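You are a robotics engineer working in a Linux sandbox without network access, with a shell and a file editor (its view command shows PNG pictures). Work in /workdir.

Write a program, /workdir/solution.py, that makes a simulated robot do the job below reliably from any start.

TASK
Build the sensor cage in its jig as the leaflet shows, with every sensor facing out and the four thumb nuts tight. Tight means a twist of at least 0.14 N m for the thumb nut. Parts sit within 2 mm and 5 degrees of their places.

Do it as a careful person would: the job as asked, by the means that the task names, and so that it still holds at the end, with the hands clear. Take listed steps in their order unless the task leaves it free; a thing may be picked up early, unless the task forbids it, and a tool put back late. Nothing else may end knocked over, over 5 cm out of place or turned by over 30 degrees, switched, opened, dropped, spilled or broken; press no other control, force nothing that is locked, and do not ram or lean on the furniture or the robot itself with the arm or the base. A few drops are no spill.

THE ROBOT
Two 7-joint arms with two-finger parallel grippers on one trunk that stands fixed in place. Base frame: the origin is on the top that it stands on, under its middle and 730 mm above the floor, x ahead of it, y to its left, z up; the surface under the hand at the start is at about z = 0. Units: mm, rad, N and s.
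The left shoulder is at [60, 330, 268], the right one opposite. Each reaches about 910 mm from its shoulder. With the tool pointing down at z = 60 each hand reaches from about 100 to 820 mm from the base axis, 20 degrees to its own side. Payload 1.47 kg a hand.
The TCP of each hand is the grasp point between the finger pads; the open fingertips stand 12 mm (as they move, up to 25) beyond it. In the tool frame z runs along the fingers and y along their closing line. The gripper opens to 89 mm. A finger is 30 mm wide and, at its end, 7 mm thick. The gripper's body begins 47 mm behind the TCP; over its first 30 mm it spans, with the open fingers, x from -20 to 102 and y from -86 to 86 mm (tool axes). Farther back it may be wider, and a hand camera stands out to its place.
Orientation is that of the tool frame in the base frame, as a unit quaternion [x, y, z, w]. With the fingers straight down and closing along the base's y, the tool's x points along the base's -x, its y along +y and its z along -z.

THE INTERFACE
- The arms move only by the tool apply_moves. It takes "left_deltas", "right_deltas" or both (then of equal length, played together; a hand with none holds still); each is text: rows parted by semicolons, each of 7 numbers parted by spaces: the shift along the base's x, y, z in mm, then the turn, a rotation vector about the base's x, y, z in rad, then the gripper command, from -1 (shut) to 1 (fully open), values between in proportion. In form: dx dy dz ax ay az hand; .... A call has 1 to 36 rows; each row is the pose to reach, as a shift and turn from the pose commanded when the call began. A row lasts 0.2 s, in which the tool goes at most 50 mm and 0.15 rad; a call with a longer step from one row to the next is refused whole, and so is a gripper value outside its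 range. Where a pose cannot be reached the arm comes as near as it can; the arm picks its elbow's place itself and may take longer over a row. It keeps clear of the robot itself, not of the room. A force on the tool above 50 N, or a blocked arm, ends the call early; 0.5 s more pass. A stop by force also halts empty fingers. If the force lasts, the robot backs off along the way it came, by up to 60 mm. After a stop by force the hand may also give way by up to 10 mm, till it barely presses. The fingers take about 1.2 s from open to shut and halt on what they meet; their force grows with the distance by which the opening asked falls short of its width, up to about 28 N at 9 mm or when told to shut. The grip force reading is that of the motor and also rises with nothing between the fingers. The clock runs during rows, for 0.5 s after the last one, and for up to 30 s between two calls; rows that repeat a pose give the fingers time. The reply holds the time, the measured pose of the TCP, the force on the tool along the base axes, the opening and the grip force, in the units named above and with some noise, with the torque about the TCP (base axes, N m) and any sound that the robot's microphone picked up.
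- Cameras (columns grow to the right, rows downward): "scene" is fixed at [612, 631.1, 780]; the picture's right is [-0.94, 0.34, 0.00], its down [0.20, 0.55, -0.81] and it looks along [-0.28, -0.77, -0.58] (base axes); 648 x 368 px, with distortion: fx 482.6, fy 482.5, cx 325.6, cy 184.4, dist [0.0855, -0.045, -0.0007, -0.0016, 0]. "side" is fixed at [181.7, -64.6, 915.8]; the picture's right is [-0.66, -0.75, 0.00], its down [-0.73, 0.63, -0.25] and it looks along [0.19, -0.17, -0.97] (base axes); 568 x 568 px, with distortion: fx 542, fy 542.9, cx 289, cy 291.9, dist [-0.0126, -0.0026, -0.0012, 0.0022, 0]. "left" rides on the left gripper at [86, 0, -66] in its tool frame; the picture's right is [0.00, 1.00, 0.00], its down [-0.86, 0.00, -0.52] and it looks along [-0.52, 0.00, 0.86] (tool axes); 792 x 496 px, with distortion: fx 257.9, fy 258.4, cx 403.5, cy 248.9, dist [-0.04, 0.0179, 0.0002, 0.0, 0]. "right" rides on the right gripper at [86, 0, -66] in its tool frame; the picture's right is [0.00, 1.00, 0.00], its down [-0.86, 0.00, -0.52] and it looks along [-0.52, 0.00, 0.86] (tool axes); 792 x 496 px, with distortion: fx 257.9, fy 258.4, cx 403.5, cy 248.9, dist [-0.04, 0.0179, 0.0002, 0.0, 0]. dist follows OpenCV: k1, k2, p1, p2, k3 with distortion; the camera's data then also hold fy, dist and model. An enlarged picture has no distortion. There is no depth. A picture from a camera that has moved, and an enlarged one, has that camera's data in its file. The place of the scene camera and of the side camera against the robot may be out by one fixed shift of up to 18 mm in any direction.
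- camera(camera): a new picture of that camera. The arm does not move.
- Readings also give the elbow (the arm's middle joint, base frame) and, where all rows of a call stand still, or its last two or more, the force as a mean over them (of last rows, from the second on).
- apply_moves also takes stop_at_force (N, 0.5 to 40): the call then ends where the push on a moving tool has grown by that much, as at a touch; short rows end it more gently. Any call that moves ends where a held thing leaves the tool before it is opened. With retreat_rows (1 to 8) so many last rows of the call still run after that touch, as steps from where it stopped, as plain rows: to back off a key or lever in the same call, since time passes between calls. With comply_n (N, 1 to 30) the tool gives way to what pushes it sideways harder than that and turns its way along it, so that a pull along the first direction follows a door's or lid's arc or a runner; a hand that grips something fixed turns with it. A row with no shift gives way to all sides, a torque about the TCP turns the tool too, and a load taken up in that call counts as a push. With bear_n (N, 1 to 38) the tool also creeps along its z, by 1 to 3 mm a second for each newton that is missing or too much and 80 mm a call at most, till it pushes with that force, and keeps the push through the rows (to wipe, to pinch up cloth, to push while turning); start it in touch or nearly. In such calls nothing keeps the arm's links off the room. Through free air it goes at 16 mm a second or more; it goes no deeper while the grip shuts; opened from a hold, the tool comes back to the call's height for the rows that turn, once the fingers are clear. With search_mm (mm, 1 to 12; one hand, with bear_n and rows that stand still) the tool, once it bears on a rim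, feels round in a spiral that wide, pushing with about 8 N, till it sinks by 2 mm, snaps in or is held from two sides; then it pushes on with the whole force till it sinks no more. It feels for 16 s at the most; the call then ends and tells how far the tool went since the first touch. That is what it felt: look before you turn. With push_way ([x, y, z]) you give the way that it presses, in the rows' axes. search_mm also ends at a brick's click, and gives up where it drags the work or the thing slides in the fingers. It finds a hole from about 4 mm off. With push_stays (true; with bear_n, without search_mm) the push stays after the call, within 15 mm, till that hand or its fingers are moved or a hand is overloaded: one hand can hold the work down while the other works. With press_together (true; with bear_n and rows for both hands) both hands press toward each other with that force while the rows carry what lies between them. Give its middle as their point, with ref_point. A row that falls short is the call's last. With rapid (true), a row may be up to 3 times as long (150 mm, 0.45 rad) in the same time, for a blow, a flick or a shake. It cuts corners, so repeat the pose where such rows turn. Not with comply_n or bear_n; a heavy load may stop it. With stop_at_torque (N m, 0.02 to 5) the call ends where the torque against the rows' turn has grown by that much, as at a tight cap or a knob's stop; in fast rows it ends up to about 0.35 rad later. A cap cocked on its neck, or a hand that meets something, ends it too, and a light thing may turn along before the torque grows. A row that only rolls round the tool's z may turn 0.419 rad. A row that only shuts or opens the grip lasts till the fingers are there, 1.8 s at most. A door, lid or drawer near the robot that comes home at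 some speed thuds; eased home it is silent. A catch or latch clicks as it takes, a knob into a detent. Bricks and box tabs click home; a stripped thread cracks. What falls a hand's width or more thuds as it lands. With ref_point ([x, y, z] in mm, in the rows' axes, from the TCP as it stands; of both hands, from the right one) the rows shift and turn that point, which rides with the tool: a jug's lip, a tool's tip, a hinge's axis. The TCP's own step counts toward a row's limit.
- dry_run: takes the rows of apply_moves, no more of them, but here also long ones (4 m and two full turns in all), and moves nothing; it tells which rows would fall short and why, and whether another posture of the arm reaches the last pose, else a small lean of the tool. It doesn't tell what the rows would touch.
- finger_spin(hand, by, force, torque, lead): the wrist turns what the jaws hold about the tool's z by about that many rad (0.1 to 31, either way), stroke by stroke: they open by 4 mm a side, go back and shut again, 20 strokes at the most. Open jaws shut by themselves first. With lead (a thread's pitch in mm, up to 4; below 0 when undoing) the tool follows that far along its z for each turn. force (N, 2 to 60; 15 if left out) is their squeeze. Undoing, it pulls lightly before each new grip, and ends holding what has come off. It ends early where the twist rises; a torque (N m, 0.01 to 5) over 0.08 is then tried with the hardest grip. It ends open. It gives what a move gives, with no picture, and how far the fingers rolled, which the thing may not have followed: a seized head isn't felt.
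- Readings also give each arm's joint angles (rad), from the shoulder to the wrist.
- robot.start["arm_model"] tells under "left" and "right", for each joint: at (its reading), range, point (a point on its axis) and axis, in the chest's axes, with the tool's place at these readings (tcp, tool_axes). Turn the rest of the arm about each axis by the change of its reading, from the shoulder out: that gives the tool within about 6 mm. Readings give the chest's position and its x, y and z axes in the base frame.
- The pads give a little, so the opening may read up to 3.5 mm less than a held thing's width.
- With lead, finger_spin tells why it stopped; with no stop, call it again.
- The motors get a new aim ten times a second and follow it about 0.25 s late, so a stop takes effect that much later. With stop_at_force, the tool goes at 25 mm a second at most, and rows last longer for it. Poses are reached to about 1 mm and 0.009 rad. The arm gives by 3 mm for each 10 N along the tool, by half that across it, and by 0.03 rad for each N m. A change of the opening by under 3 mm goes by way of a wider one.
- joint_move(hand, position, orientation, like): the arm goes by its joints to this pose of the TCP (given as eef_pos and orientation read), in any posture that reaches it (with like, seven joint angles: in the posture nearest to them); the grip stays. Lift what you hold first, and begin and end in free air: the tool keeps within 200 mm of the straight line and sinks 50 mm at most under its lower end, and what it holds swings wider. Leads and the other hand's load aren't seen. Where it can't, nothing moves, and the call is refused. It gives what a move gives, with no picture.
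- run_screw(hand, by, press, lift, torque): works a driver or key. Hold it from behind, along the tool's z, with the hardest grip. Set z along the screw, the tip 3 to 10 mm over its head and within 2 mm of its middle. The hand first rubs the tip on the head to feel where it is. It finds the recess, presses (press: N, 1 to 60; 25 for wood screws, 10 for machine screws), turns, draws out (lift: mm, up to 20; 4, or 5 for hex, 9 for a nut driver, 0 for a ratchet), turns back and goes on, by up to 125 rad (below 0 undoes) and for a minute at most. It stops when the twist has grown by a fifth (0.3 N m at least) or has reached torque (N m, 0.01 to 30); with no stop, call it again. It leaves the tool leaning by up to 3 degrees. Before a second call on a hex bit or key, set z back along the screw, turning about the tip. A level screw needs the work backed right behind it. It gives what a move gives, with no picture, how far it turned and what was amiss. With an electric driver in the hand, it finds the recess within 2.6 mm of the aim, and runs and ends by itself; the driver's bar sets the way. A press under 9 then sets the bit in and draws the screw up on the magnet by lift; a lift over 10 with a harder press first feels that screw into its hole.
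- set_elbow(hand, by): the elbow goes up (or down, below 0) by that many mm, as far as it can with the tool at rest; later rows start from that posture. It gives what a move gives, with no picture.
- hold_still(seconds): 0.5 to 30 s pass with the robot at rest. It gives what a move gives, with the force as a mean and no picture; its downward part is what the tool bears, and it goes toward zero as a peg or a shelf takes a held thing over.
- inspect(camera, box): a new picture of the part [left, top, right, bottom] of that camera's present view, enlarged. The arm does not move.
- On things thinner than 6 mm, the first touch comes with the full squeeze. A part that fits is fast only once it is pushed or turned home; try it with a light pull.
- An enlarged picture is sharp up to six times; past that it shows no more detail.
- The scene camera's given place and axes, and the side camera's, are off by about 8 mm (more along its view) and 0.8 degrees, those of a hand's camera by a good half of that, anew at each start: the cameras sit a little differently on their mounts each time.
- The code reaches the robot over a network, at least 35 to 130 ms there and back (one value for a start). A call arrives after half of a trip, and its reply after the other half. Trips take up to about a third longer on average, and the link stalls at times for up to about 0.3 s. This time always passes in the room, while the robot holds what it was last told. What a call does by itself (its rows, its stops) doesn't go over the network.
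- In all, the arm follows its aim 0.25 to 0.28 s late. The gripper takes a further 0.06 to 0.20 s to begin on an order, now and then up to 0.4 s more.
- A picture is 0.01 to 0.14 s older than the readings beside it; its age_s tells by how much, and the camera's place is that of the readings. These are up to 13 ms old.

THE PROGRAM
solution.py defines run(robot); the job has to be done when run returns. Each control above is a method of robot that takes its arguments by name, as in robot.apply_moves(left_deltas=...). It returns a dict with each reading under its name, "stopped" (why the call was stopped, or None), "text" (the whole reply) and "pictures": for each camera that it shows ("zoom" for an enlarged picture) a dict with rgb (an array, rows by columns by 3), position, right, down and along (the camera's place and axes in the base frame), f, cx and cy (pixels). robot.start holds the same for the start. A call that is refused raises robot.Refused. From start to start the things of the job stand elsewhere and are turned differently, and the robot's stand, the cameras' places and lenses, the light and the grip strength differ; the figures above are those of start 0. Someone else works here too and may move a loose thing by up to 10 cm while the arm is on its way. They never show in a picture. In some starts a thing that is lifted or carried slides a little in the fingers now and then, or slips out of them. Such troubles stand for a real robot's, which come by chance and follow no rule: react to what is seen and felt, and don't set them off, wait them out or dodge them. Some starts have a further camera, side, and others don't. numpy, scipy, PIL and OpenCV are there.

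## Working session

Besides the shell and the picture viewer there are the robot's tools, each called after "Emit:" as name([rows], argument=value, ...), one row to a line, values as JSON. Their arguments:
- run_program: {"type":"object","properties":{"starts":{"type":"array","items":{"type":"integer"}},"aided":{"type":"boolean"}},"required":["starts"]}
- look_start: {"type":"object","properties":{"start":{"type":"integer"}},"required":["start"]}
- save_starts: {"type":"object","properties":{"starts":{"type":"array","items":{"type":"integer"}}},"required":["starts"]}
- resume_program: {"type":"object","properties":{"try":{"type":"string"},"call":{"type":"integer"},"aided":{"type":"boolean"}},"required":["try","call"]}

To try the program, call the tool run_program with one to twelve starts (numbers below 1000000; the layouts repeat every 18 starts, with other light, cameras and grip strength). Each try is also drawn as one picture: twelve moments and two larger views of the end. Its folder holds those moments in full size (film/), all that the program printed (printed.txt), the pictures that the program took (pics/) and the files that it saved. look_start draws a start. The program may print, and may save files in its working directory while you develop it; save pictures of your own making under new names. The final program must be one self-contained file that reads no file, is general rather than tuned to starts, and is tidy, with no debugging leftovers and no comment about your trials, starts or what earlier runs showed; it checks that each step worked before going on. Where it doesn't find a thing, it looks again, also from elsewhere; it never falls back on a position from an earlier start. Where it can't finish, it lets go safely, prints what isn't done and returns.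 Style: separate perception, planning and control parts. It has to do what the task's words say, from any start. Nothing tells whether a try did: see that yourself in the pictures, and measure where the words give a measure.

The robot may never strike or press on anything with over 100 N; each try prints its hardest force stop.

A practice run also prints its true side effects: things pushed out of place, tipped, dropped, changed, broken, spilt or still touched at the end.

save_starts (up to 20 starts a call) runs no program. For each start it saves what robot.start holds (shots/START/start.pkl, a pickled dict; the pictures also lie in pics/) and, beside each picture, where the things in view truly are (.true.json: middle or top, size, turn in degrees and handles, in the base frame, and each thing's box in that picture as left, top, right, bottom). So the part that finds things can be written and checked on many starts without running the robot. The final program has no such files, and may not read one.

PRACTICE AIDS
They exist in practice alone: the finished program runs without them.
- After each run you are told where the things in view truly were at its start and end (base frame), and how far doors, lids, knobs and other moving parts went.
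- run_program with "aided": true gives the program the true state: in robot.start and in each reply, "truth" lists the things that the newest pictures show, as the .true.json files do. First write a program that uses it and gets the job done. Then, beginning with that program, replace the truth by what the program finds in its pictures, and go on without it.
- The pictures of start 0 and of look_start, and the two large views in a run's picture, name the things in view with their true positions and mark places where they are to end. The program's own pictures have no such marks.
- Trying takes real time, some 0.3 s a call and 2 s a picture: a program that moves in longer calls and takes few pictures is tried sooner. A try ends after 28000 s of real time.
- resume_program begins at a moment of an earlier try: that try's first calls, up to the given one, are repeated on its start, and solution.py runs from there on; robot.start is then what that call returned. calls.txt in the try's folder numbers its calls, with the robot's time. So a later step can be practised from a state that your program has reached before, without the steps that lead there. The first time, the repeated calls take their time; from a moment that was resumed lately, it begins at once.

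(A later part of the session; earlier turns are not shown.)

View /workdir/dev/v.png

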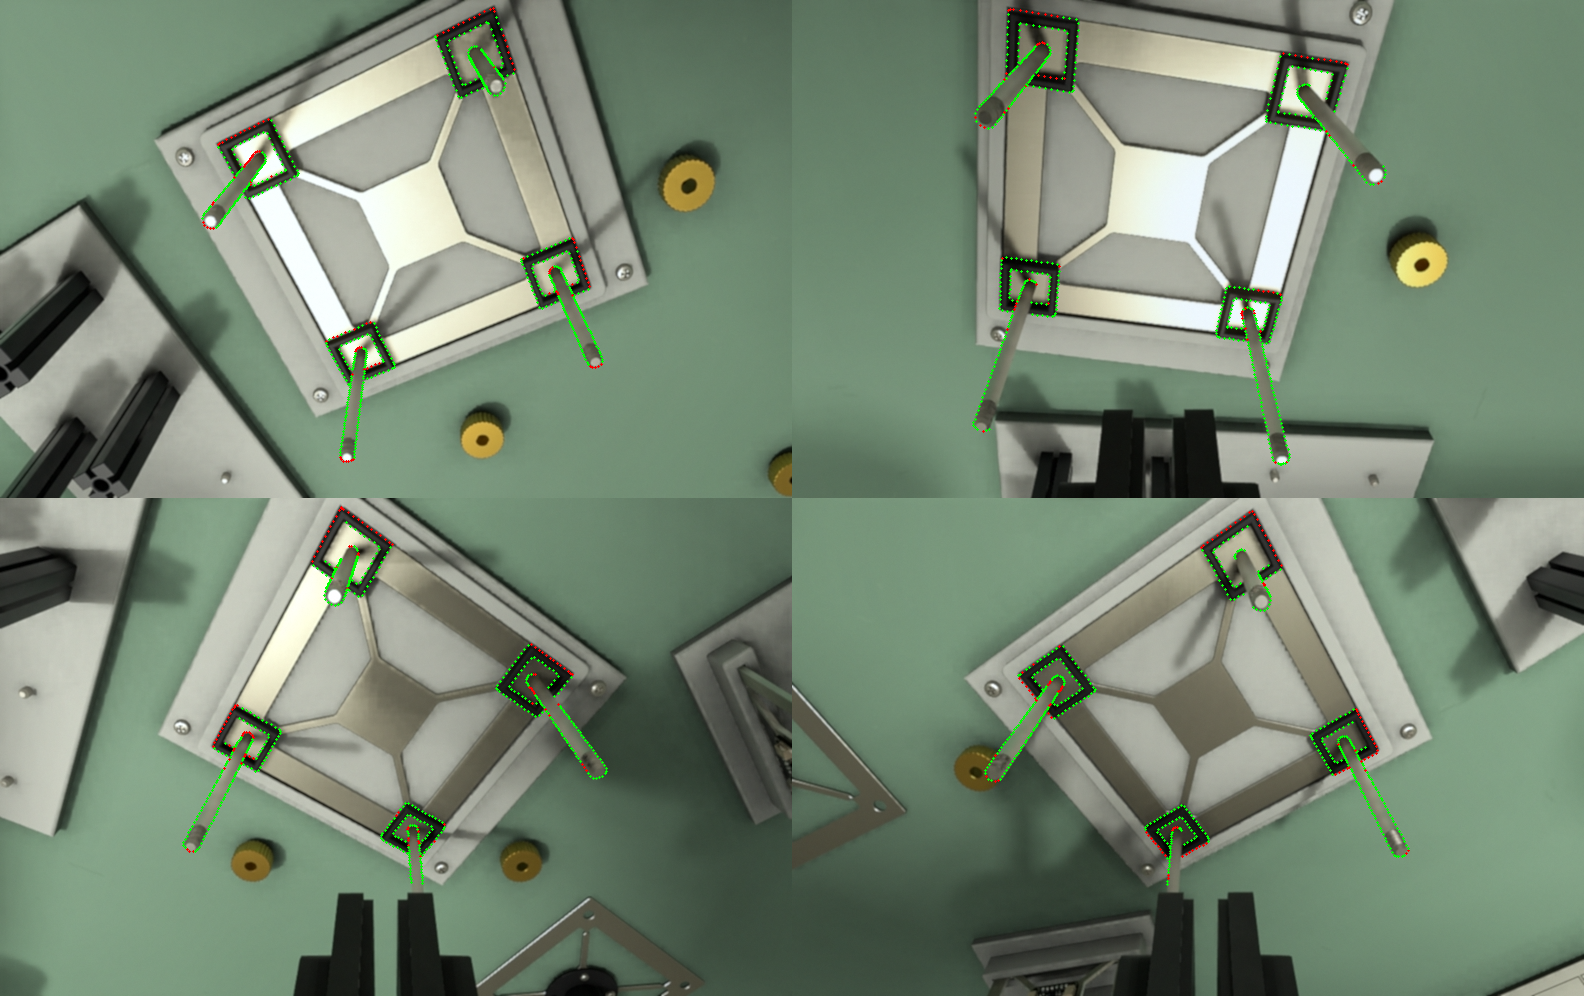

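```bash
cd /workdir; ls; ls dev dev/src; wc -l dev/src/*; cat dev/build.sh; cat dev/src/a_geometry.py dev/src/b_parts.py
```

```text
__pycache__
dev
pics
runs
shots
solution.py
start0
dev:
base.py
base2.py
build.sh
cal008.pkl
dbg.py
fitjig.py
lg
lib.py
m.py
m_left.png
m_right.png
m_scene.png
m_side.png
mont.py
src
t1.py
t2.py
t3.py
t4.py
t5.py
t6.py
t7.py
t8.py
truth.py
v.png
v1.png
vis.py
x1.py
x_jig.npy

dev/src:
a_geometry.py
b_parts.py
c_perception.py
d_search.py
e_kinds.py
f_kinematics.py
g_planner.py
h_control.py
i_task.py
  190 dev/src/a_geometry.py
  100 dev/src/b_parts.py
  220 dev/src/c_perception.py
  171 dev/src/d_search.py
  123 dev/src/e_kinds.py
   85 dev/src/f_kinematics.py
   85 dev/src/g_planner.py
   69 dev/src/h_control.py
  213 dev/src/i_task.py
 1256 total
#!/bin/bash
# usage: build.sh [extra files]
cd /workdir/dev; cat src/[a-z]_*.py "$@" > /workdir/solution.py; python -m py_compile /workdir/solution.py
"""Builds the sensor cage in its jig: posts, sensor panels, slip ring panel, thumb nuts.

Lengths are in mm, angles in rad, forces in N; poses are 4 x 4 matrices in the base frame.
"""
import itertools
import math

import cv2
import numpy as np
from scipy import ndimage
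from scipy.optimize import least_squares
from scipy.spatial.transform import Rotation

QUARTER = math.pi / 2


class Trouble(Exception):
    """A step did not work out."""


# ======================================================================================
# Geometry
# ======================================================================================

def pose(position=(0, 0, 0), rotvec=(0, 0, 0)):
    T = np.eye(4)
    T[:3, :3] = cv2.Rodrigues(np.array(rotvec, float))[0]
    T[:3, 3] = position
    return T


def upright(x, y, z=0.0, yaw=0.0):
    return pose((x, y, z), (0, 0, yaw))


def inverse(T):
    Q = np.eye(4)
    Q[:3, :3] = T[:3, :3].T
    Q[:3, 3] = -T[:3, :3].T @ T[:3, 3]
    return Q


def apply(T, points):
    return np.asarray(points, float) @ T[:3, :3].T + T[:3, 3]


def raised(T, height):
    return pose((0, 0, height)) @ T


def rotvec_of(R):
    return Rotation.from_matrix(R[:3, :3]).as_rotvec()


def yaw_of(T):
    return math.atan2(T[1, 0], T[0, 0])


def tilt_of(T):
    return math.acos(min(1.0, abs(T[2, 2])))


def wrap(angle, period=2 * math.pi):
    return (angle + period / 2) % period - period / 2


def unit(v):
    return v / (np.linalg.norm(v, axis=-1, keepdims=True) + 1e-12)


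def gap(A, B):
    """Distance between two poses as seen from above."""
    return float(np.linalg.norm(A[:2, 3] - B[:2, 3]))


# How a solid looks. OPEN is the background, HIDES a thing that only covers others.
OPEN, DARK, LIGHT, HIDES = range(4)


class Solid:
    """A convex body spanned by two rings of corners."""

    def __init__(self, lower, upper, tone=LIGHT):
        lower, upper = np.asarray(lower, float), np.asarray(upper, float)
        self.lower, self.upper, self.tone = lower, upper, tone
        lower_next, upper_next = np.roll(lower, -1, 0), np.roll(upper, -1, 0)
        pairs = ((lower, lower_next), (upper, upper_next), (lower, upper))
        self.edges = np.concatenate([np.stack(pair, 1) for pair in pairs])
        self.centre = (lower.mean(0) + upper.mean(0)) / 2
        self.radius = np.linalg.norm(np.vstack([lower, upper]) - self.centre, axis=1).max()
        normals = unit(np.vstack([np.cross(upper_next - lower, lower_next - upper),
                                  np.cross(lower, lower_next).sum(0),
                                  np.cross(upper, upper_next).sum(0)]))
        on_faces = np.vstack([lower, lower[:1], upper[:1]])
        self.normals = normals * np.sign(((on_faces - self.centre) * normals).sum(1))[:, None]
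        self.offsets = (self.normals * on_faces).sum(1)

    def moved(self, T, tone=None):
        return Solid(apply(T, self.lower), apply(T, self.upper), tone or self.tone)

    def distance(self, points):
        return (points @ self.normals.T - self.offsets).max(-1)

    def hit(self, eye, rays):
        """How far each ray from the eye goes before it meets this body."""
        depth = np.full(len(rays), np.inf)
        towards = self.centre - eye
        near = np.flatnonzero(towards @ towards - (rays @ towards) ** 2 <= self.radius ** 2)
        slope = rays[near] @ self.normals.T
        slope[np.abs(slope) < 1e-9] = 1e-9
        t = (self.offsets - self.normals @ eye) / slope
        enter = np.where(slope < 0, t, -np.inf).max(1)
        leave = np.where(slope > 0, t, np.inf).min(1)
        depth[near] = np.where((enter < leave) & (enter > 0), enter, np.inf)
        return depth


def prism(corners, z0, z1, tone=LIGHT):
    return Solid([(x, y, z0) for x, y in corners], [(x, y, z1) for x, y in corners], tone)


def box(x0, x1, y0, y1, z0, z1, tone=LIGHT):
    return prism([(x0, y0), (x1, y0), (x1, y1), (x0, y1)], z0, z1, tone)


def circle(radius, x=0.0, y=0.0, sides=24):
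    angles = np.arange(sides) * 2 * math.pi / sides
    return np.c_[x + radius * np.cos(angles), y + radius * np.sin(angles)]


def cone(x, y, z0, z1, r0, r1, tone=LIGHT, sides=24):
    return Solid(np.c_[circle(r0, x, y, sides), np.full(sides, z0)],
                 np.c_[circle(r1, x, y, sides), np.full(sides, z1)], tone)


def band(inner, outer, z0, z1, tone=LIGHT):
    """The ring between two polygons with equally many corners, in convex pieces."""
    return [prism([inner[k - 1], outer[k - 1], outer[k], inner[k]], z0, z1, tone)
            for k in range(len(inner))]


def placed(solids, T, tone=None):
    return [solid.moved(T, tone) for solid in solids]


def fourfold(solids):
    return [solid for k in range(4) for solid in placed(solids, upright(0, 0, 0, k * QUARTER))]


class Shape:
    """Solids, with points spread along their edges."""

    def __init__(self, solids, spacing):
        self.solids = solids
        edges = np.concatenate([solid.edges for solid in solids if solid.tone != HIDES])
        spans = edges[:, 1] - edges[:, 0]
        counts = np.maximum(1, np.round(np.linalg.norm(spans, axis=1) / spacing)).astype(int)
        edge = np.repeat(np.arange(len(edges)), counts)
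        share = np.concatenate([(np.arange(n) + 0.5) / n for n in counts])
        self.points = edges[edge, 0] + spans[edge] * share[:, None]
        self.tangents = unit(spans[edge])

    def outline(self, at, eye, others=()):
        """The edge points where the eye sees the tone change, with the shape at the pose `at`.

        Gives their numbers, the way across each edge in the shape's frame, and the sign with
        which the brightness changes that way (0 where that is not known).
        """
        own_eye = apply(inverse(at), eye)
        tones = np.array([solid.tone for solid in (*self.solids, *others)] + [OPEN])

        def look(points):
            """The tone seen towards each point, and how far behind the point it lies."""
            rays = unit(points - own_eye)
            depths = np.array([solid.hit(own_eye, rays) for solid in self.solids]
                              + [solid.hit(eye, rays @ at[:3, :3].T) for solid in others]
                              + [np.full(len(rays), 1e6)])
            tone, behind = tones[depths.argmin(0)], depths.min(0) - np.linalg.norm(points - own_eye, axis=1)
            return np.where((tone == HIDES) & (behind > 3), OPEN, tone), behind

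        across = unit(np.cross(self.tangents, self.points - own_eye))
        before, behind_before = look(self.points - 0.01 * across)
        after, behind_after = look(self.points + 0.01 * across)
        in_front = np.minimum(behind_before, behind_after) > -0.3
        seen = np.flatnonzero(in_front & (before != after) & (before != HIDES) & (after != HIDES))
        points, step = self.points[seen], 0.5 * across[seen]
        seen = seen[(look(points - step)[0] == before[seen]) & (look(points + step)[0] == after[seen])]
        return seen, across[seen], (before[seen] == DARK) * 1 - (after[seen] == DARK) * 1


# ======================================================================================
# The parts and the hand. A part's origin is in the middle of its underside.
# ======================================================================================

BOLT_AT = 44.0          # from the middle of the jig, along both of its axes
SOCKET_FLOOR = 10.5     # heights above the bench
SOCKET_TOP = 15.5
BOLT_TOP = 95.7
BOARD_TOP = 8.0
RACK_FLOOR = 6.0
RACK_TOP = 20.0
RACK_PITCH = 36.0
POST_WIDTH, POST_HEIGHT = 15.0, 76.0
PANEL_WIDTH, PANEL_HEIGHT, PANEL_THICKNESS = 78.6, 70.0, 2.0
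LID_WIDTH, LID_THICKNESS = 106.0, 2.0      # the lid is the slip ring panel
HUB_WIDTH, HUB_TOP, LID_HEIGHT = 22.0, 30.0, 34.5
NUT_WIDTH, NUT_HEIGHT = 19.3, 12.0
THREAD_PITCH = 0.8


def jig_solids():
    z = SOCKET_FLOOR
    section = [(7.9, z), (10.85, z), (10.85, z + 4.15), (9.9, z + 4.9), (7.9, z + 4.0)]
    wall = Solid([(u, -u, h) for u, h in section], [(u, u, h) for u, h in section], DARK)
    bolt = [cone(0, 0, z, BOLT_TOP - 1, 2.45, 2.45, sides=16),
            cone(0, 0, BOLT_TOP - 1, BOLT_TOP, 2.45, 1.45, sides=16)]
    return fourfold(placed(fourfold([wall]) + bolt, upright(BOLT_AT, BOLT_AT)))


def post_solids():
    def square(lo, hi, z):
        return [(lo, lo, z), (hi, lo, z), (hi, hi, z), (lo, hi, z)]

    half, top = POST_WIDTH / 2, POST_HEIGHT
    leg = [Solid(square(1.35, half - 0.5, 0), square(1.35, half, 0.5), DARK),
           Solid(square(1.35, half, 0.5), square(1.35, half, top - 0.5), DARK),
           Solid(square(1.35, half, top - 0.5), square(1.35, half - 0.5, top), DARK)]
    return fourfold(leg) + [box(-4.05, 4.05, -4.05, 4.05, 0, top, DARK)]


def panel_solids():
    """The plate spans x and z. Room is left for the sensor on either face."""
    w, h, t = PANEL_WIDTH / 2, PANEL_HEIGHT / 2, PANEL_THICKNESS / 2
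    flat = []
    for u, v in itertools.product((-1, 1), repeat=2):
        for corners in ([(0, h - 7.5), (w, h - 7.5), (w, h - 2.3), (w - 2.3, h), (0, h)],
                        [(w - 8, 0), (w, 0), (w, h - 7), (w - 8, h - 7)],
                        [(14.7, 8.5), (w - 6, h - 8.6), (w - 9.6, h - 5), (11.5, 12)],
                        [(0, 0), (14.7, 0), (14.7, 8.5), (11.5, 12), (0, 12)]):
            flat.append(prism(np.array(corners) * (u, v), -t, t))
    flat.append(box(-12.6, 12.6, -8.8, 8.8, -t - 5, t + 5, HIDES))
    return placed(flat, pose((0, 0, h), (QUARTER, 0, 0)))


def lid_solids():
    w, t = LID_WIDTH / 2, LID_THICKNESS
    hole = circle(3.1, BOLT_AT, BOLT_AT, 16)
    ways = hole - BOLT_AT
    pad = BOLT_AT + (w - BOLT_AT) * ways / np.abs(ways).max(1, keepdims=True)
    spoke = prism([(11, 13), (13, 11), (36, 34), (34, 36)], 0, t)
    quarter = [box(41, w, -35.1, 35.1, 0, t), spoke, *band(hole, pad, 0, t)]
    return fourfold(quarter) + [cone(0, 0, t, 4.5, 22, 22, DARK, 36),
                                cone(0, 0, 4.5, HUB_TOP, HUB_WIDTH / 2, HUB_WIDTH / 2, DARK),
                                cone(0, 0, HUB_TOP, LID_HEIGHT, 3.9, 3.9, LIGHT, 16)]


def nut_solids():
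    return [cone(0, 0, 0, NUT_HEIGHT, NUT_WIDTH / 2, NUT_WIDTH / 2)]


JIG = Shape(jig_solids(), 2.0)
POST = Shape(post_solids(), 1.2)
PANEL = Shape(panel_solids(), 2.0)
LID = Shape(lid_solids(), 2.5)
NUT = Shape(nut_solids(), 1.2)

FINGER_REACH = 25.0     # from the TCP to the fingertips at narrow openings
CAMERA_ON_TOOL = np.array([[0, -0.8562, -0.5166, 86.3],
                           [1, 0, 0, 0],
                           [0, -0.5166, 0.8562, -66.6],
                           [0, 0, 0, 1]])


def finger_solids(opening, tone=HIDES):
    """Pads, finger backs and knuckles in the tool frame."""
    half = opening / 2
    tip = math.sqrt(55 ** 2 - (half - 9) ** 2) - 30
    finger = [box(-15.5, 15.5, half, half + 7.5, tip - 48, tip, tone),
              box(-9, 9, half, half + 12, tip - 50, tip - 8, tone),
              Solid([(x, y, tip - 40) for x, y in ((-16, half), (16, half), (16, half + 19), (-16, half + 19))],
                    [(x, y, -75) for x, y in ((-16, 0), (16, 0), (16, half + 58), (-16, half + 58))], tone)]
    return finger + placed(finger, upright(0, 0, 0, math.pi))


def palm_solids():
    """Gripper body, hand camera and wrist in the tool frame."""
    return [box(-22, 22, -52, 52, -80, -47), cone(0, 0, -160, -77, 54, 54, sides=8),
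            box(60, 102, -22, 22, -110, -47), cone(0, 0, -290, -160, 46, 46, sides=8)]
```

```bash
cd /workdir; cat dev/src/c_perception.py
```

```text
# ======================================================================================
# Perception: pictures, and fitting shapes to the edges in them
# ======================================================================================

class View:
    """A picture from the hand camera. `mount` corrects the camera pose that came with it."""

    def __init__(self, picture, opening, mount):
        self.rgb = np.ascontiguousarray(picture['rgb'])
        self.size = np.array(self.rgb.shape[1::-1])
        self.focal = np.array([picture['f'], picture.get('fy', picture['f'])])
        self.centre = np.array([picture['cx'], picture['cy']])
        self.distortion = picture.get('dist')
        u, _, vt = np.linalg.svd(np.column_stack([picture[k] for k in ('right', 'down', 'along')]))
        self.given = pose(picture['position'])
        self.given[:3, :3] = u @ vt
        self.tool = self.given @ inverse(CAMERA_ON_TOOL)
        self.fingers = placed(finger_solids(opening), self.tool)
        self.mount = mount
        self.tones = cv2.GaussianBlur(np.sqrt(self.rgb.astype(np.float32) + 8), (0, 0), 0.7)

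    @property
    def camera(self):
        return self.given @ self.mount

    def pixels(self, points):
        """Where points given in the camera's frame appear."""
        xy = points[..., :2] / np.maximum(points[..., 2:], 1e-3)
        if self.distortion is not None:
            k1, k2, p1, p2, k3 = self.distortion
            x, y = xy[..., 0], xy[..., 1]
            r2 = np.minimum(x * x + y * y, 5.0)
            gain = 1 + r2 * (k1 + r2 * (k2 + r2 * k3))
            xy = np.stack([x * gain + 2 * p1 * x * y + p2 * (r2 + 2 * x * x),
                           y * gain + p1 * (r2 + 2 * y * y) + 2 * p2 * x * y], -1)
        return xy * self.focal + self.centre

    def project(self, points):
        return self.pixels(apply(inverse(self.camera), points))

    def open_to_view(self):
        """Mask of the pixels that the hand itself does not cover."""
        mask = np.ones(self.rgb.shape[:2], np.uint8)
        for solid in self.fingers + placed(palm_solids()[:1], self.tool):
            corners = self.project(solid.edges[:, 0])
            cv2.fillConvexPoly(mask, cv2.convexHull(np.clip(corners, -9e3, 9e3).astype(np.int32)), 0)
        return cv2.erode(mask, np.ones((15, 15), np.uint8))


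class Eye:
    """The camera on a hand."""

    def __init__(self, robot, hand):
        self.robot, self.hand, self.mount = robot, hand, np.eye(4)
        self.lens = View(robot.start['pictures'][hand.name], hand.opening, self.mount)

    def wide(self):
        picture = self.robot.camera(camera=self.hand.name)['pictures'][self.hand.name]
        return View(picture, self.hand.opening, self.mount)

    def close(self, points):
        """An enlarged picture that takes in these points."""
        pixels = self.lens.pixels(apply(inverse(self.hand.pose @ CAMERA_ON_TOOL @ self.mount), points))
        size = self.lens.size
        low, high = np.clip(pixels.min(0), 0, size), np.clip(pixels.max(0), 0, size)
        half = size * np.clip(((high - low) / size).max(), 1 / 5, 1) / 2
        middle = np.clip((low + high) / 2, half, size - half)
        frame = [int(v) for v in (*(middle - half), *(middle + half))]
        picture = self.robot.inspect(camera=self.hand.name, box=frame)['pictures']['zoom']
        return View(picture, self.hand.opening, self.mount)


def sample(image, pixels, border=cv2.BORDER_REPLICATE):
    pixels = pixels.astype(np.float32)
    return cv2.remap(image, pixels[..., 0], pixels[..., 1], cv2.INTER_LINEAR, borderMode=border)


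class EdgeMatch:
    """For each outline point of a shape, the best edge in a view within `reach` mm."""

    def __init__(self, view, shape, at, camera, reach, scenery):
        seen, across, sign = shape.outline(at, camera[:3, 3], [*view.fingers, *scenery])
        in_camera = inverse(camera) @ at
        points = apply(in_camera, shape.points[seen])
        pixels = view.pixels(points)
        inside = (points[:, 2] > 10) & (pixels > 4).all(1) & (pixels < view.size - 5).all(1)
        seen, across, sign, pixels = seen[inside], across[inside], sign[inside], pixels[inside]
        self.view, self.points = view, shape.points[seen]

        def shift(way):
            return (view.pixels(apply(in_camera, self.points + 0.1 * way)) - pixels) * 10

        along = unit(shift(shape.tangents[seen]))
        normals = np.c_[-along[:, 1], along[:, 0]]
        per_mm = (shift(across) * normals).sum(1)
        self.normals, self.per_mm = normals * np.sign(per_mm)[:, None], np.abs(per_mm) + 1e-6
        self.found, self.weights = pixels, np.zeros(len(seen))
        if len(seen):
            self._scan(along, sign, np.maximum(reach * self.per_mm, 2.0)[:, None])

    def _scan(self, along, sign, span):
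        count = int(min(span.max(), 90)) + 2
        steps = np.arange(-count, count + 1)
        lines = self.found[:, None] + steps[:, None] * self.normals[:, None]
        profile = sum(sample(self.view.tones, lines + k * along[:, None]) for k in (-2, 0, 2)) / 3
        slope = (profile[:, 2:] - profile[:, :-2]) / 2
        slope = np.where(sign[:, None] != 0, sign[:, None] * slope.mean(2), np.sqrt((slope ** 2).mean(2)))
        steps, middle = steps[2:-2], slope[:, 1:-1]
        peaks = (middle >= slope[:, :-2]) & (middle > slope[:, 2:]) & (np.abs(steps) <= span)
        merit = np.where(peaks, middle, 0) * np.exp(-0.7 * (steps / span) ** 2)
        row, best = np.arange(len(merit)), merit.argmax(1)
        a, b, c = (slope[row, best + k] for k in range(3))
        offsets = steps[best] + np.clip(0.5 * (a - c) / np.minimum(a - 2 * b + c, -1e-6), -0.5, 0.5)
        self.found = self.found + offsets[:, None] * self.normals
        self.weights = np.where(merit[row, best] > 0, np.clip((b - 0.06) / 0.25, 0, 1), 0)

    def misfit(self, at, camera):
        """Distances in mm between the outline and the edges found."""
        pixels = self.view.pixels(apply(inverse(camera) @ at, self.points))
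        return ((pixels - self.found) * self.normals).sum(1) / self.per_mm


def adjust(views, shape, poses, spread, reaches, scenery=()):
    """Finds the values for which the shape lies on its edges.

    poses(values, view) gives the poses of the shape and of the camera. The values start at
    zero, and `spread` tells how far each is expected to be off. Gives them, and the share
    of the outline that lies on an edge in the end.
    """
    spread = np.asarray(spread, float)
    values, free = np.zeros(len(spread)), np.flatnonzero(spread)
    support = 0.0
    for reach in reaches:
        matches = [EdgeMatch(view, shape, *poses(values, view), reach, scenery) for view in views]

        def misfit(trial):
            return np.concatenate([match.misfit(*poses(trial, match.view)) for match in matches])

        strength = np.concatenate([match.weights for match in matches])
        if len(strength) < 12:
            return values, 0.0
        errors = misfit(values)
        jacobian = np.column_stack([misfit(values + 1e-3 * np.diag(spread)[k]) - errors for k in free]) * 1e3
        scale, step = max(reach / 3, 0.1), np.zeros(len(free))
        for _ in range(8):
            weights = strength / (1 + ((errors + jacobian @ step) / scale) ** 2) ** 2 / (0.3 + 2 * scale) ** 2
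            step = -np.linalg.solve(jacobian.T @ (jacobian * weights[:, None]) + np.eye(len(free)),
                                    jacobian.T @ (weights * errors) + values[free] / spread[free])
        values[free] += step * spread[free]
        tolerance = np.maximum(0.3, 0.8 / np.concatenate([match.per_mm for match in matches]))
        support = float(np.mean((strength > 0.1) & (np.abs(errors + jacobian @ step) < tolerance)))
    return values, support


def fit(views, shape, guess, spread, reaches, scenery=()):
    """The pose of a part near `guess`, and the share of its outline that bears it out.

    `spread` is for shifts along and turns about the part's own axes.
    """
    def moved(values):
        return guess @ pose(values[:3], values[3:])

    values, support = adjust(views, shape, lambda values, view: (moved(values), view.camera),
                             spread, reaches, scenery)
    return moved(values), support


def scan(views, shape, guesses, radius, step, scenery=()):
    """Slides each guess over the bench; gives the pose whose outline meets the most contrast."""
    ticks = np.arange(-radius, radius + step / 2, step)
    shifts = np.array([(x, y, 0) for x in ticks for y in ticks])

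    def evidence(view, guess):
        seen, across, sign = shape.outline(guess, view.camera[:3, 3], [*view.fingers, *scenery])
        seen, across, sign = (values[::len(seen) // 120 + 1] for values in (seen, across, sign))
        if not len(seen):
            return np.zeros((len(shifts), 1))

        def change(way):
            ends = [apply(guess, shape.points[seen] + k * step * way) + shifts[:, None] for k in (-0.7, 0.7)]
            before, after = (sample(view.tones, view.project(end)) for end in ends)
            return after - before

        over, along = change(across), np.abs(change(shape.tangents[seen])).mean(2)
        over = np.where(sign != 0, sign * over.mean(2), np.abs(over).mean(2))
        return np.clip(over, -1, 1) - np.clip(along, 0, 1)

    scores = np.array([np.hstack([evidence(view, guess) for view in views]).mean(1) for guess in guesses])
    guess, shift = np.unravel_index(scores.argmax(), scores.shape)
    return pose(shifts[shift]) @ guesses[guess]


def calibrate(views, jig, mount, reaches, sightings=()):
    """Refines the pose of the jig and the camera's mount together.

    Sightings, the jig as each view alone shows it, first bring both roughly into line.
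    """
    spread = np.array([6, 6, 0.03] + [5] * 3 + [0.01] * 3)

    def split(values):
        return jig @ upright(values[0], values[1], 0, values[2]), mount @ pose(values[3:6], values[6:])

    def poses(values, view):
        new_jig, new_mount = split(values)
        return new_jig, view.given @ new_mount

    def disagreement(values):
        sockets = np.c_[rectangle(BOLT_AT, BOLT_AT), np.full(4, SOCKET_FLOOR + 2.5)]
        errors = [values / spread]
        for view, sighting in zip(views, sightings):
            at, camera = poses(values, view)
            errors += list(view.pixels(apply(inverse(camera) @ at, sockets)) - view.project(apply(sighting, sockets)))
        return np.concatenate(errors)

    if sightings:
        jig, mount = split(least_squares(disagreement, np.zeros(9), x_scale=spread, loss='soft_l1').x)
    values, support = adjust(views, JIG, poses, spread, reaches)
    return *split(values), support
```

```bash
cd /workdir; cat dev/src/d_search.py dev/src/e_kinds.py
```

```text
# ======================================================================================
# Perception: searching the bench
# ======================================================================================

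class TopView:
    """Views redrawn on level planes over a piece of the bench; rows run along y."""

    def __init__(self, views, low, high, cell):
        self.views, self.low, self.cell = views, np.array(low, float), cell
        self.x, self.y = np.meshgrid(np.arange(low[0], high[0], cell), np.arange(low[1], high[1], cell))
        self.masks = [view.open_to_view().astype(np.float32) for view in views]

    def layers(self, height, feature):
        """Per view: feature(picture redrawn at that height), and how much it counts there."""
        points = np.dstack([self.x, self.y, np.full(self.x.shape, height)])
        for view, mask in zip(self.views, self.masks):
            local = apply(inverse(view.camera), points)
            pixels = view.pixels(local)
            steepness = (view.camera[2, 3] - height) / np.linalg.norm(local, axis=2)
            weight = sample(mask, pixels, cv2.BORDER_CONSTANT) * (local[..., 2] > 20) * steepness ** 2
            weight = cv2.erode(weight.astype(np.float32), np.ones((5, 5), np.uint8))
            yield feature(sample(view.rgb, pixels).astype(np.float32)), weight

    def mean(self, height, feature):
        total, count = 0.0, 0.05
        for values, weight in self.layers(height, feature):
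            total, count = total + values * weight, count + weight
        return total / count

    def stencil(self, polygons, yaw, radius):
        """A kernel that averages over polygons (even-odd rule) turned by yaw."""
        half, fine = math.ceil(radius / self.cell), 4
        image = np.zeros(((2 * half + 1) * fine,) * 2, np.uint8)
        turn = upright(0, 0, 0, yaw)[:2, :2]
        cv2.fillPoly(image, [np.round(((np.asarray(p) @ turn.T / self.cell + half + 0.5) * fine - 0.5) * 16)
                             .astype(np.int32) for p in polygons], 1, shift=4)
        kernel = cv2.resize(image.astype(np.float32), (2 * half + 1,) * 2, interpolation=cv2.INTER_AREA)
        return kernel / kernel.sum()

    def average(self, image, polygons, yaw=0.0):
        radius = max(np.linalg.norm(polygon, axis=1).max() for polygon in polygons)
        return cv2.filter2D(image, -1, self.stencil(polygons, yaw, radius))

    def shifted(self, image, offset):
        """The image as found `offset` mm away from each cell."""
        move = np.c_[np.eye(2), -np.asarray(offset[:2]) / self.cell]
        return cv2.warpAffine(image, move, image.shape[::-1])

    def along_edges(self, field, segments, yaw):
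        """How well a field of edge directions follows line segments turned by yaw, -1 to 1."""
        segments = np.asarray(segments, float) @ upright(0, 0, 0, yaw)[:2, :2].T / self.cell
        half = math.ceil(np.abs(segments).max()) + 3
        kernel, total = np.zeros((2 * half + 1,) * 2, np.complex64), 0
        for start, end in segments:
            way = complex(*(end - start))
            count = math.ceil(abs(way) * 3)
            cells = np.round(np.linspace(start, end, count) + half).astype(int)
            np.add.at(kernel, (cells[:, 1], cells[:, 0]), -(way / abs(way)) ** 2)
            total += count
        parts = [cv2.filter2D(np.ascontiguousarray(part(field)), -1, np.ascontiguousarray(part(kernel)))
                 for part in (np.real, np.imag)]
        return sum(parts) / total

    def peaks(self, score_at, yaws, count, apart):
        """The best (score, x, y, yaw) of score_at(yaw), at least `apart` mm from each other."""
        best, best_yaw = np.full(self.x.shape, -np.inf), np.zeros(self.x.shape)
        for yaw in yaws:
            score = score_at(yaw)
            best_yaw[score > best] = yaw
            best = np.maximum(best, score)
        found = []
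        for _ in range(count):
            at = np.unravel_index(best.argmax(), best.shape)
            found.append((float(best[at]), self.x[at], self.y[at], best_yaw[at]))
            best[np.hypot(self.x - self.x[at], self.y - self.y[at]) < apart] = -np.inf
        return found


def rectangle(half_x, half_y):
    return np.array([(-half_x, -half_y), (half_x, -half_y), (half_x, half_y), (-half_x, half_y)])


def sides_of(polygon):
    return [(polygon[k - 1], polygon[k]) for k in range(len(polygon))]


def brightness(rgb):
    return np.log(rgb.mean(2) + 10)


def yellowness(rgb):
    r, g, b = rgb.transpose(2, 0, 1)
    return np.clip((np.minimum(r, 1.3 * g) - b - 2 * np.maximum(0, g - r)) / (np.maximum(r, g) + 15), 0, 0.5) * 2


def edge_field(rgb):
    """Edge directions as complex numbers of doubled angle, their strength levelled off."""
    image = cv2.GaussianBlur(np.log(rgb + 15), (0, 0), 0.6)
    slope = cv2.Sobel(image, -1, 1, 0, scale=1 / 8) + 1j * cv2.Sobel(image, -1, 0, 1, scale=1 / 8)
    field = (slope ** 2).mean(2)
    return (field / (np.abs(field) + 0.03 ** 2)).astype(np.complex64)


def turns(period, step):
    return np.arange(0, period - 1e-6, math.radians(step))


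def search_jig(top):
    """Four dark square frames on a light ground."""
    image = top.mean(SOCKET_FLOOR + 2.5, lambda rgb: brightness(rgb) - cv2.blur(brightness(rgb), (31, 31)))

    def score_at(yaw):
        frame = top.average(image, [rectangle(11, 11), rectangle(7.5, 7.5)], yaw)
        inside = top.average(image, [rectangle(6, 6)], yaw)
        around = top.average(image, [rectangle(17, 17), rectangle(13, 13)], yaw)
        socket = np.minimum(inside + 0.1, around) - frame
        corners = apply(upright(0, 0, 0, yaw), np.c_[rectangle(BOLT_AT, BOLT_AT), np.zeros(4)])
        return np.min([top.shifted(socket, corner) for corner in corners], 0)

    return top.peaks(score_at, turns(QUARTER, 3), 2, 30)


def search_posts(top, count):
    """Slim things that each view shows darker than what lies to both sides, at every height."""
    cells = np.dstack([top.x - top.low[0], top.y - top.low[1]]) / top.cell
    scores = []
    for height in np.linspace(BOARD_TOP + 8, BOARD_TOP + POST_HEIGHT - 6, 4):
        total, weights = 0.0, 0.05
        for view, (image, weight) in zip(top.views, top.layers(height, lambda rgb: cv2.blur(brightness(rgb), (3, 3)))):
            across = unit(np.dstack([view.camera[1, 3] - top.y, top.x - view.camera[0, 3]])) / top.cell
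            a, b, c, d = (sample(image, cells + k * across) for k in (-14, -5, 5, 14))
            ridge = np.clip((np.minimum(a, d) - np.maximum(b, c)) / 0.6, 0, 1)
            dark = np.clip((cv2.blur(image, (41, 41)) - np.maximum(b, c)) / 0.6, 0, 1)
            total, weights = total + weight * (0.7 * ridge + 0.3 * dark), weights + weight
        scores.append(total / weights)
    score = (np.min(scores, 0) + np.mean(scores, 0)) / 2
    return top.peaks(lambda yaw: score, [0], count, 30)


def search_lid(top, count):
    """A square frame around a dark disc."""
    field = top.mean(LID_THICKNESS, edge_field)
    image = top.mean(4, lambda rgb: brightness(rgb) - cv2.blur(brightness(rgb), (61, 61)))
    disc = top.average(image, [circle(36), circle(27)]) - top.average(image, [circle(20), circle(8)])
    lines = sides_of(rectangle(LID_WIDTH / 2, LID_WIDTH / 2)) + sides_of(rectangle(41, 41)) + sides_of(circle(22))
    return top.peaks(lambda yaw: top.along_edges(field, lines, yaw) * np.clip(disc * 2, 0, 1),
                     turns(QUARTER, 2), count, 40)


def search_rack(top, count):
    """A plate with four rails that run along its x axis."""
    low, high = top.mean(RACK_FLOOR - 2, edge_field), top.mean(RACK_FLOOR + PANEL_HEIGHT, edge_field)
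    places = (np.arange(4) - 1.5) * RACK_PITCH
    plate = sides_of(rectangle(52, 70))
    tops = [((-38, y), (38, y)) for y in places]
    return top.peaks(lambda yaw: (top.along_edges(low, plate, yaw) + top.along_edges(high, tops, yaw)) / 2,
                     turns(math.pi, 2), count, 40)


def search_nuts(top, count):
    """Round yellow things, on the bench or on a board."""
    scores = []
    for foot in (0, BOARD_TOP):
        yellow = top.mean(foot + NUT_HEIGHT * 0.7, yellowness)
        blob = top.average(yellow, [circle(9), circle(3)]) - top.average(yellow, [circle(20), circle(14)])
        rim = top.along_edges(top.mean(foot + NUT_HEIGHT, edge_field), sides_of(circle(NUT_WIDTH / 2)), 0)
        scores.append(np.sqrt(np.clip(blob, 0, 1)) * rim)
    score = np.max(scores, 0)
    return top.peaks(lambda yaw: score, [0], count, 15)


# ======================================================================================
# The kinds of parts: how each is recognised, where it is held and where it belongs
# ======================================================================================

def corners(jig, height):
    return [jig @ upright(0, 0, 0, k * QUARTER) @ upright(BOLT_AT, BOLT_AT, height) for k in range(4)]


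class Kind:
    sides = 4           # ways to hold a part, and ways in which it fits its seat
    leans = (0.0,)
    look_turn = 0.7     # the camera swings this far to both sides of a part to locate it
    slack = 12          # how far a guess may be off
    spread = (3, 3, 4, 0.02, 0.02, 0.1)

    def bounds(self, part, margin=0.0):
        points = self.shape.points
        low, high = points.min(0) - margin, points.max(0) + margin
        return apply(part, list(itertools.product(*zip(low, high))))

    def variants(self, guess):
        return [guess]

    def grasps(self, part):
        """(cost, pose of the tool) for each way to hold the part."""
        return [(3 * lean, part @ tool_at((0, 0, self.grip_height + FINGER_REACH + 17 * lean), side, lean))
                for lean in self.leans for side in np.arange(self.sides) * 2 * math.pi / self.sides]

    def seatings(self, seat):
        return [seat @ upright(0, 0, 0, k * QUARTER) for k in range(4)]


class Post(Kind):
    name, shape, thickness, opening = 'corner post', POST, POST_WIDTH, 28
    grip_height = POST_HEIGHT - 30
    entry = BOLT_TOP - SOCKET_FLOOR
    stand_in = [box(-7.4, 7.4, -7.4, 7.4, 0, POST_HEIGHT, DARK)]

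    def guesses(self, top):
        return [upright(x, y, BOARD_TOP) for score, x, y, _ in search_posts(top, 8) if score > 0.25]

    def variants(self, guess):
        return [guess @ upright(0, 0, 0, yaw) for yaw in turns(QUARTER, 15)]

    def seats(self, jig):
        return corners(jig, SOCKET_FLOOR)


class Panel(Kind):
    """Once its sensor has been found, a panel's y axis points to that side."""

    name, shape, thickness, opening = 'sensor panel', PANEL, PANEL_THICKNESS, 16
    sides, look_turn, slack = 2, 1.1, 7
    spread = (2, 2, 1, 0.04, 0.01, 0.04)
    grip_height = PANEL_HEIGHT - 17
    entry = SOCKET_FLOOR + POST_HEIGHT - SOCKET_TOP
    stand_in = [box(-39.3, 39.3, -1, 1, 0, PANEL_HEIGHT, HIDES)]

    def guesses(self, top):
        _, x, y, yaw = search_rack(top, 1)[0]
        return [upright(x, y, RACK_FLOOR, yaw) @ upright(0, (k - 1.5) * RACK_PITCH) for k in range(4)]

    def variants(self, guess):
        return [guess @ pose(rotvec=(tilt, 0, yaw)) for tilt in (-0.035, 0, 0.035) for yaw in (-0.03, 0.03)]

    def seats(self, jig):
        return [jig @ upright(0, 0, 0, k * QUARTER) @ upright(0, BOLT_AT, SOCKET_TOP) for k in range(4)]

    def seatings(self, seat):
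        return [seat]


class Lid(Kind):
    name, shape, thickness, opening = 'slip ring panel', LID, HUB_WIDTH, 38
    sides, leans, slack = 16, (0.0, 0.3), 8
    spread = (3, 3, 2, 0.02, 0.02, 0.05)
    grip_height = 8.0
    entry = BOLT_TOP - SOCKET_FLOOR - POST_HEIGHT
    stand_in = [box(-53, 53, -53, 53, 0, LID_THICKNESS, HIDES), cone(0, 0, 2, LID_HEIGHT, 11, 11, HIDES, 8)]

    def guesses(self, top):
        return [upright(x, y, 0, yaw) for score, x, y, yaw in search_lid(top, 2) if score > 0.15]

    def variants(self, guess):
        return [guess @ upright(0, 0, 0, yaw) for yaw in (-0.04, 0, 0.04)]

    def seats(self, jig):
        return [raised(jig, SOCKET_FLOOR + POST_HEIGHT)]


class Nut(Kind):
    name, shape, thickness, opening = 'thumb nut', NUT, NUT_WIDTH, 29
    sides, leans, slack = 16, (0.0, 0.3), 7
    spread = (3, 3, 4, 0.06, 0.06, 0)
    grip_height = 2.5
    entry = BOLT_TOP - SOCKET_FLOOR - POST_HEIGHT - LID_THICKNESS
    stand_in = [cone(0, 0, 0, NUT_HEIGHT, 9.6, 9.6, HIDES, 8)]

    def guesses(self, top):
        return [upright(x, y) for score, x, y, _ in search_nuts(top, 8) if score > 0.25]

    def variants(self, guess):
        return [upright(*guess[:2, 3], foot) for foot in (0, BOARD_TOP)]

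    def seats(self, jig):
        return corners(jig, SOCKET_FLOOR + POST_HEIGHT + LID_THICKNESS)

    def seatings(self, seat):
        return [seat @ upright(0, 0, 0, yaw) for yaw in turns(2 * math.pi, 20)]


def sensor_evidence(views, panel):
    """Above zero where the middle of the panel's +y face is more speckled than that of the other."""
    x, z = np.meshgrid(np.arange(-11, 11, 0.3), np.arange(-6, 6, 0.6) + PANEL_HEIGHT / 2)
    total = 0.0
    for view in views:
        face = np.sign(apply(inverse(panel), view.camera[:3, 3])[1])
        points = apply(panel, np.dstack([x, np.full(x.shape, 2.0 * face), z]))
        patch = brightness(sample(view.rgb, view.project(points)).astype(np.float32))
        total += face * np.abs(patch - cv2.blur(patch, (15, 1))).mean()
    return total
```

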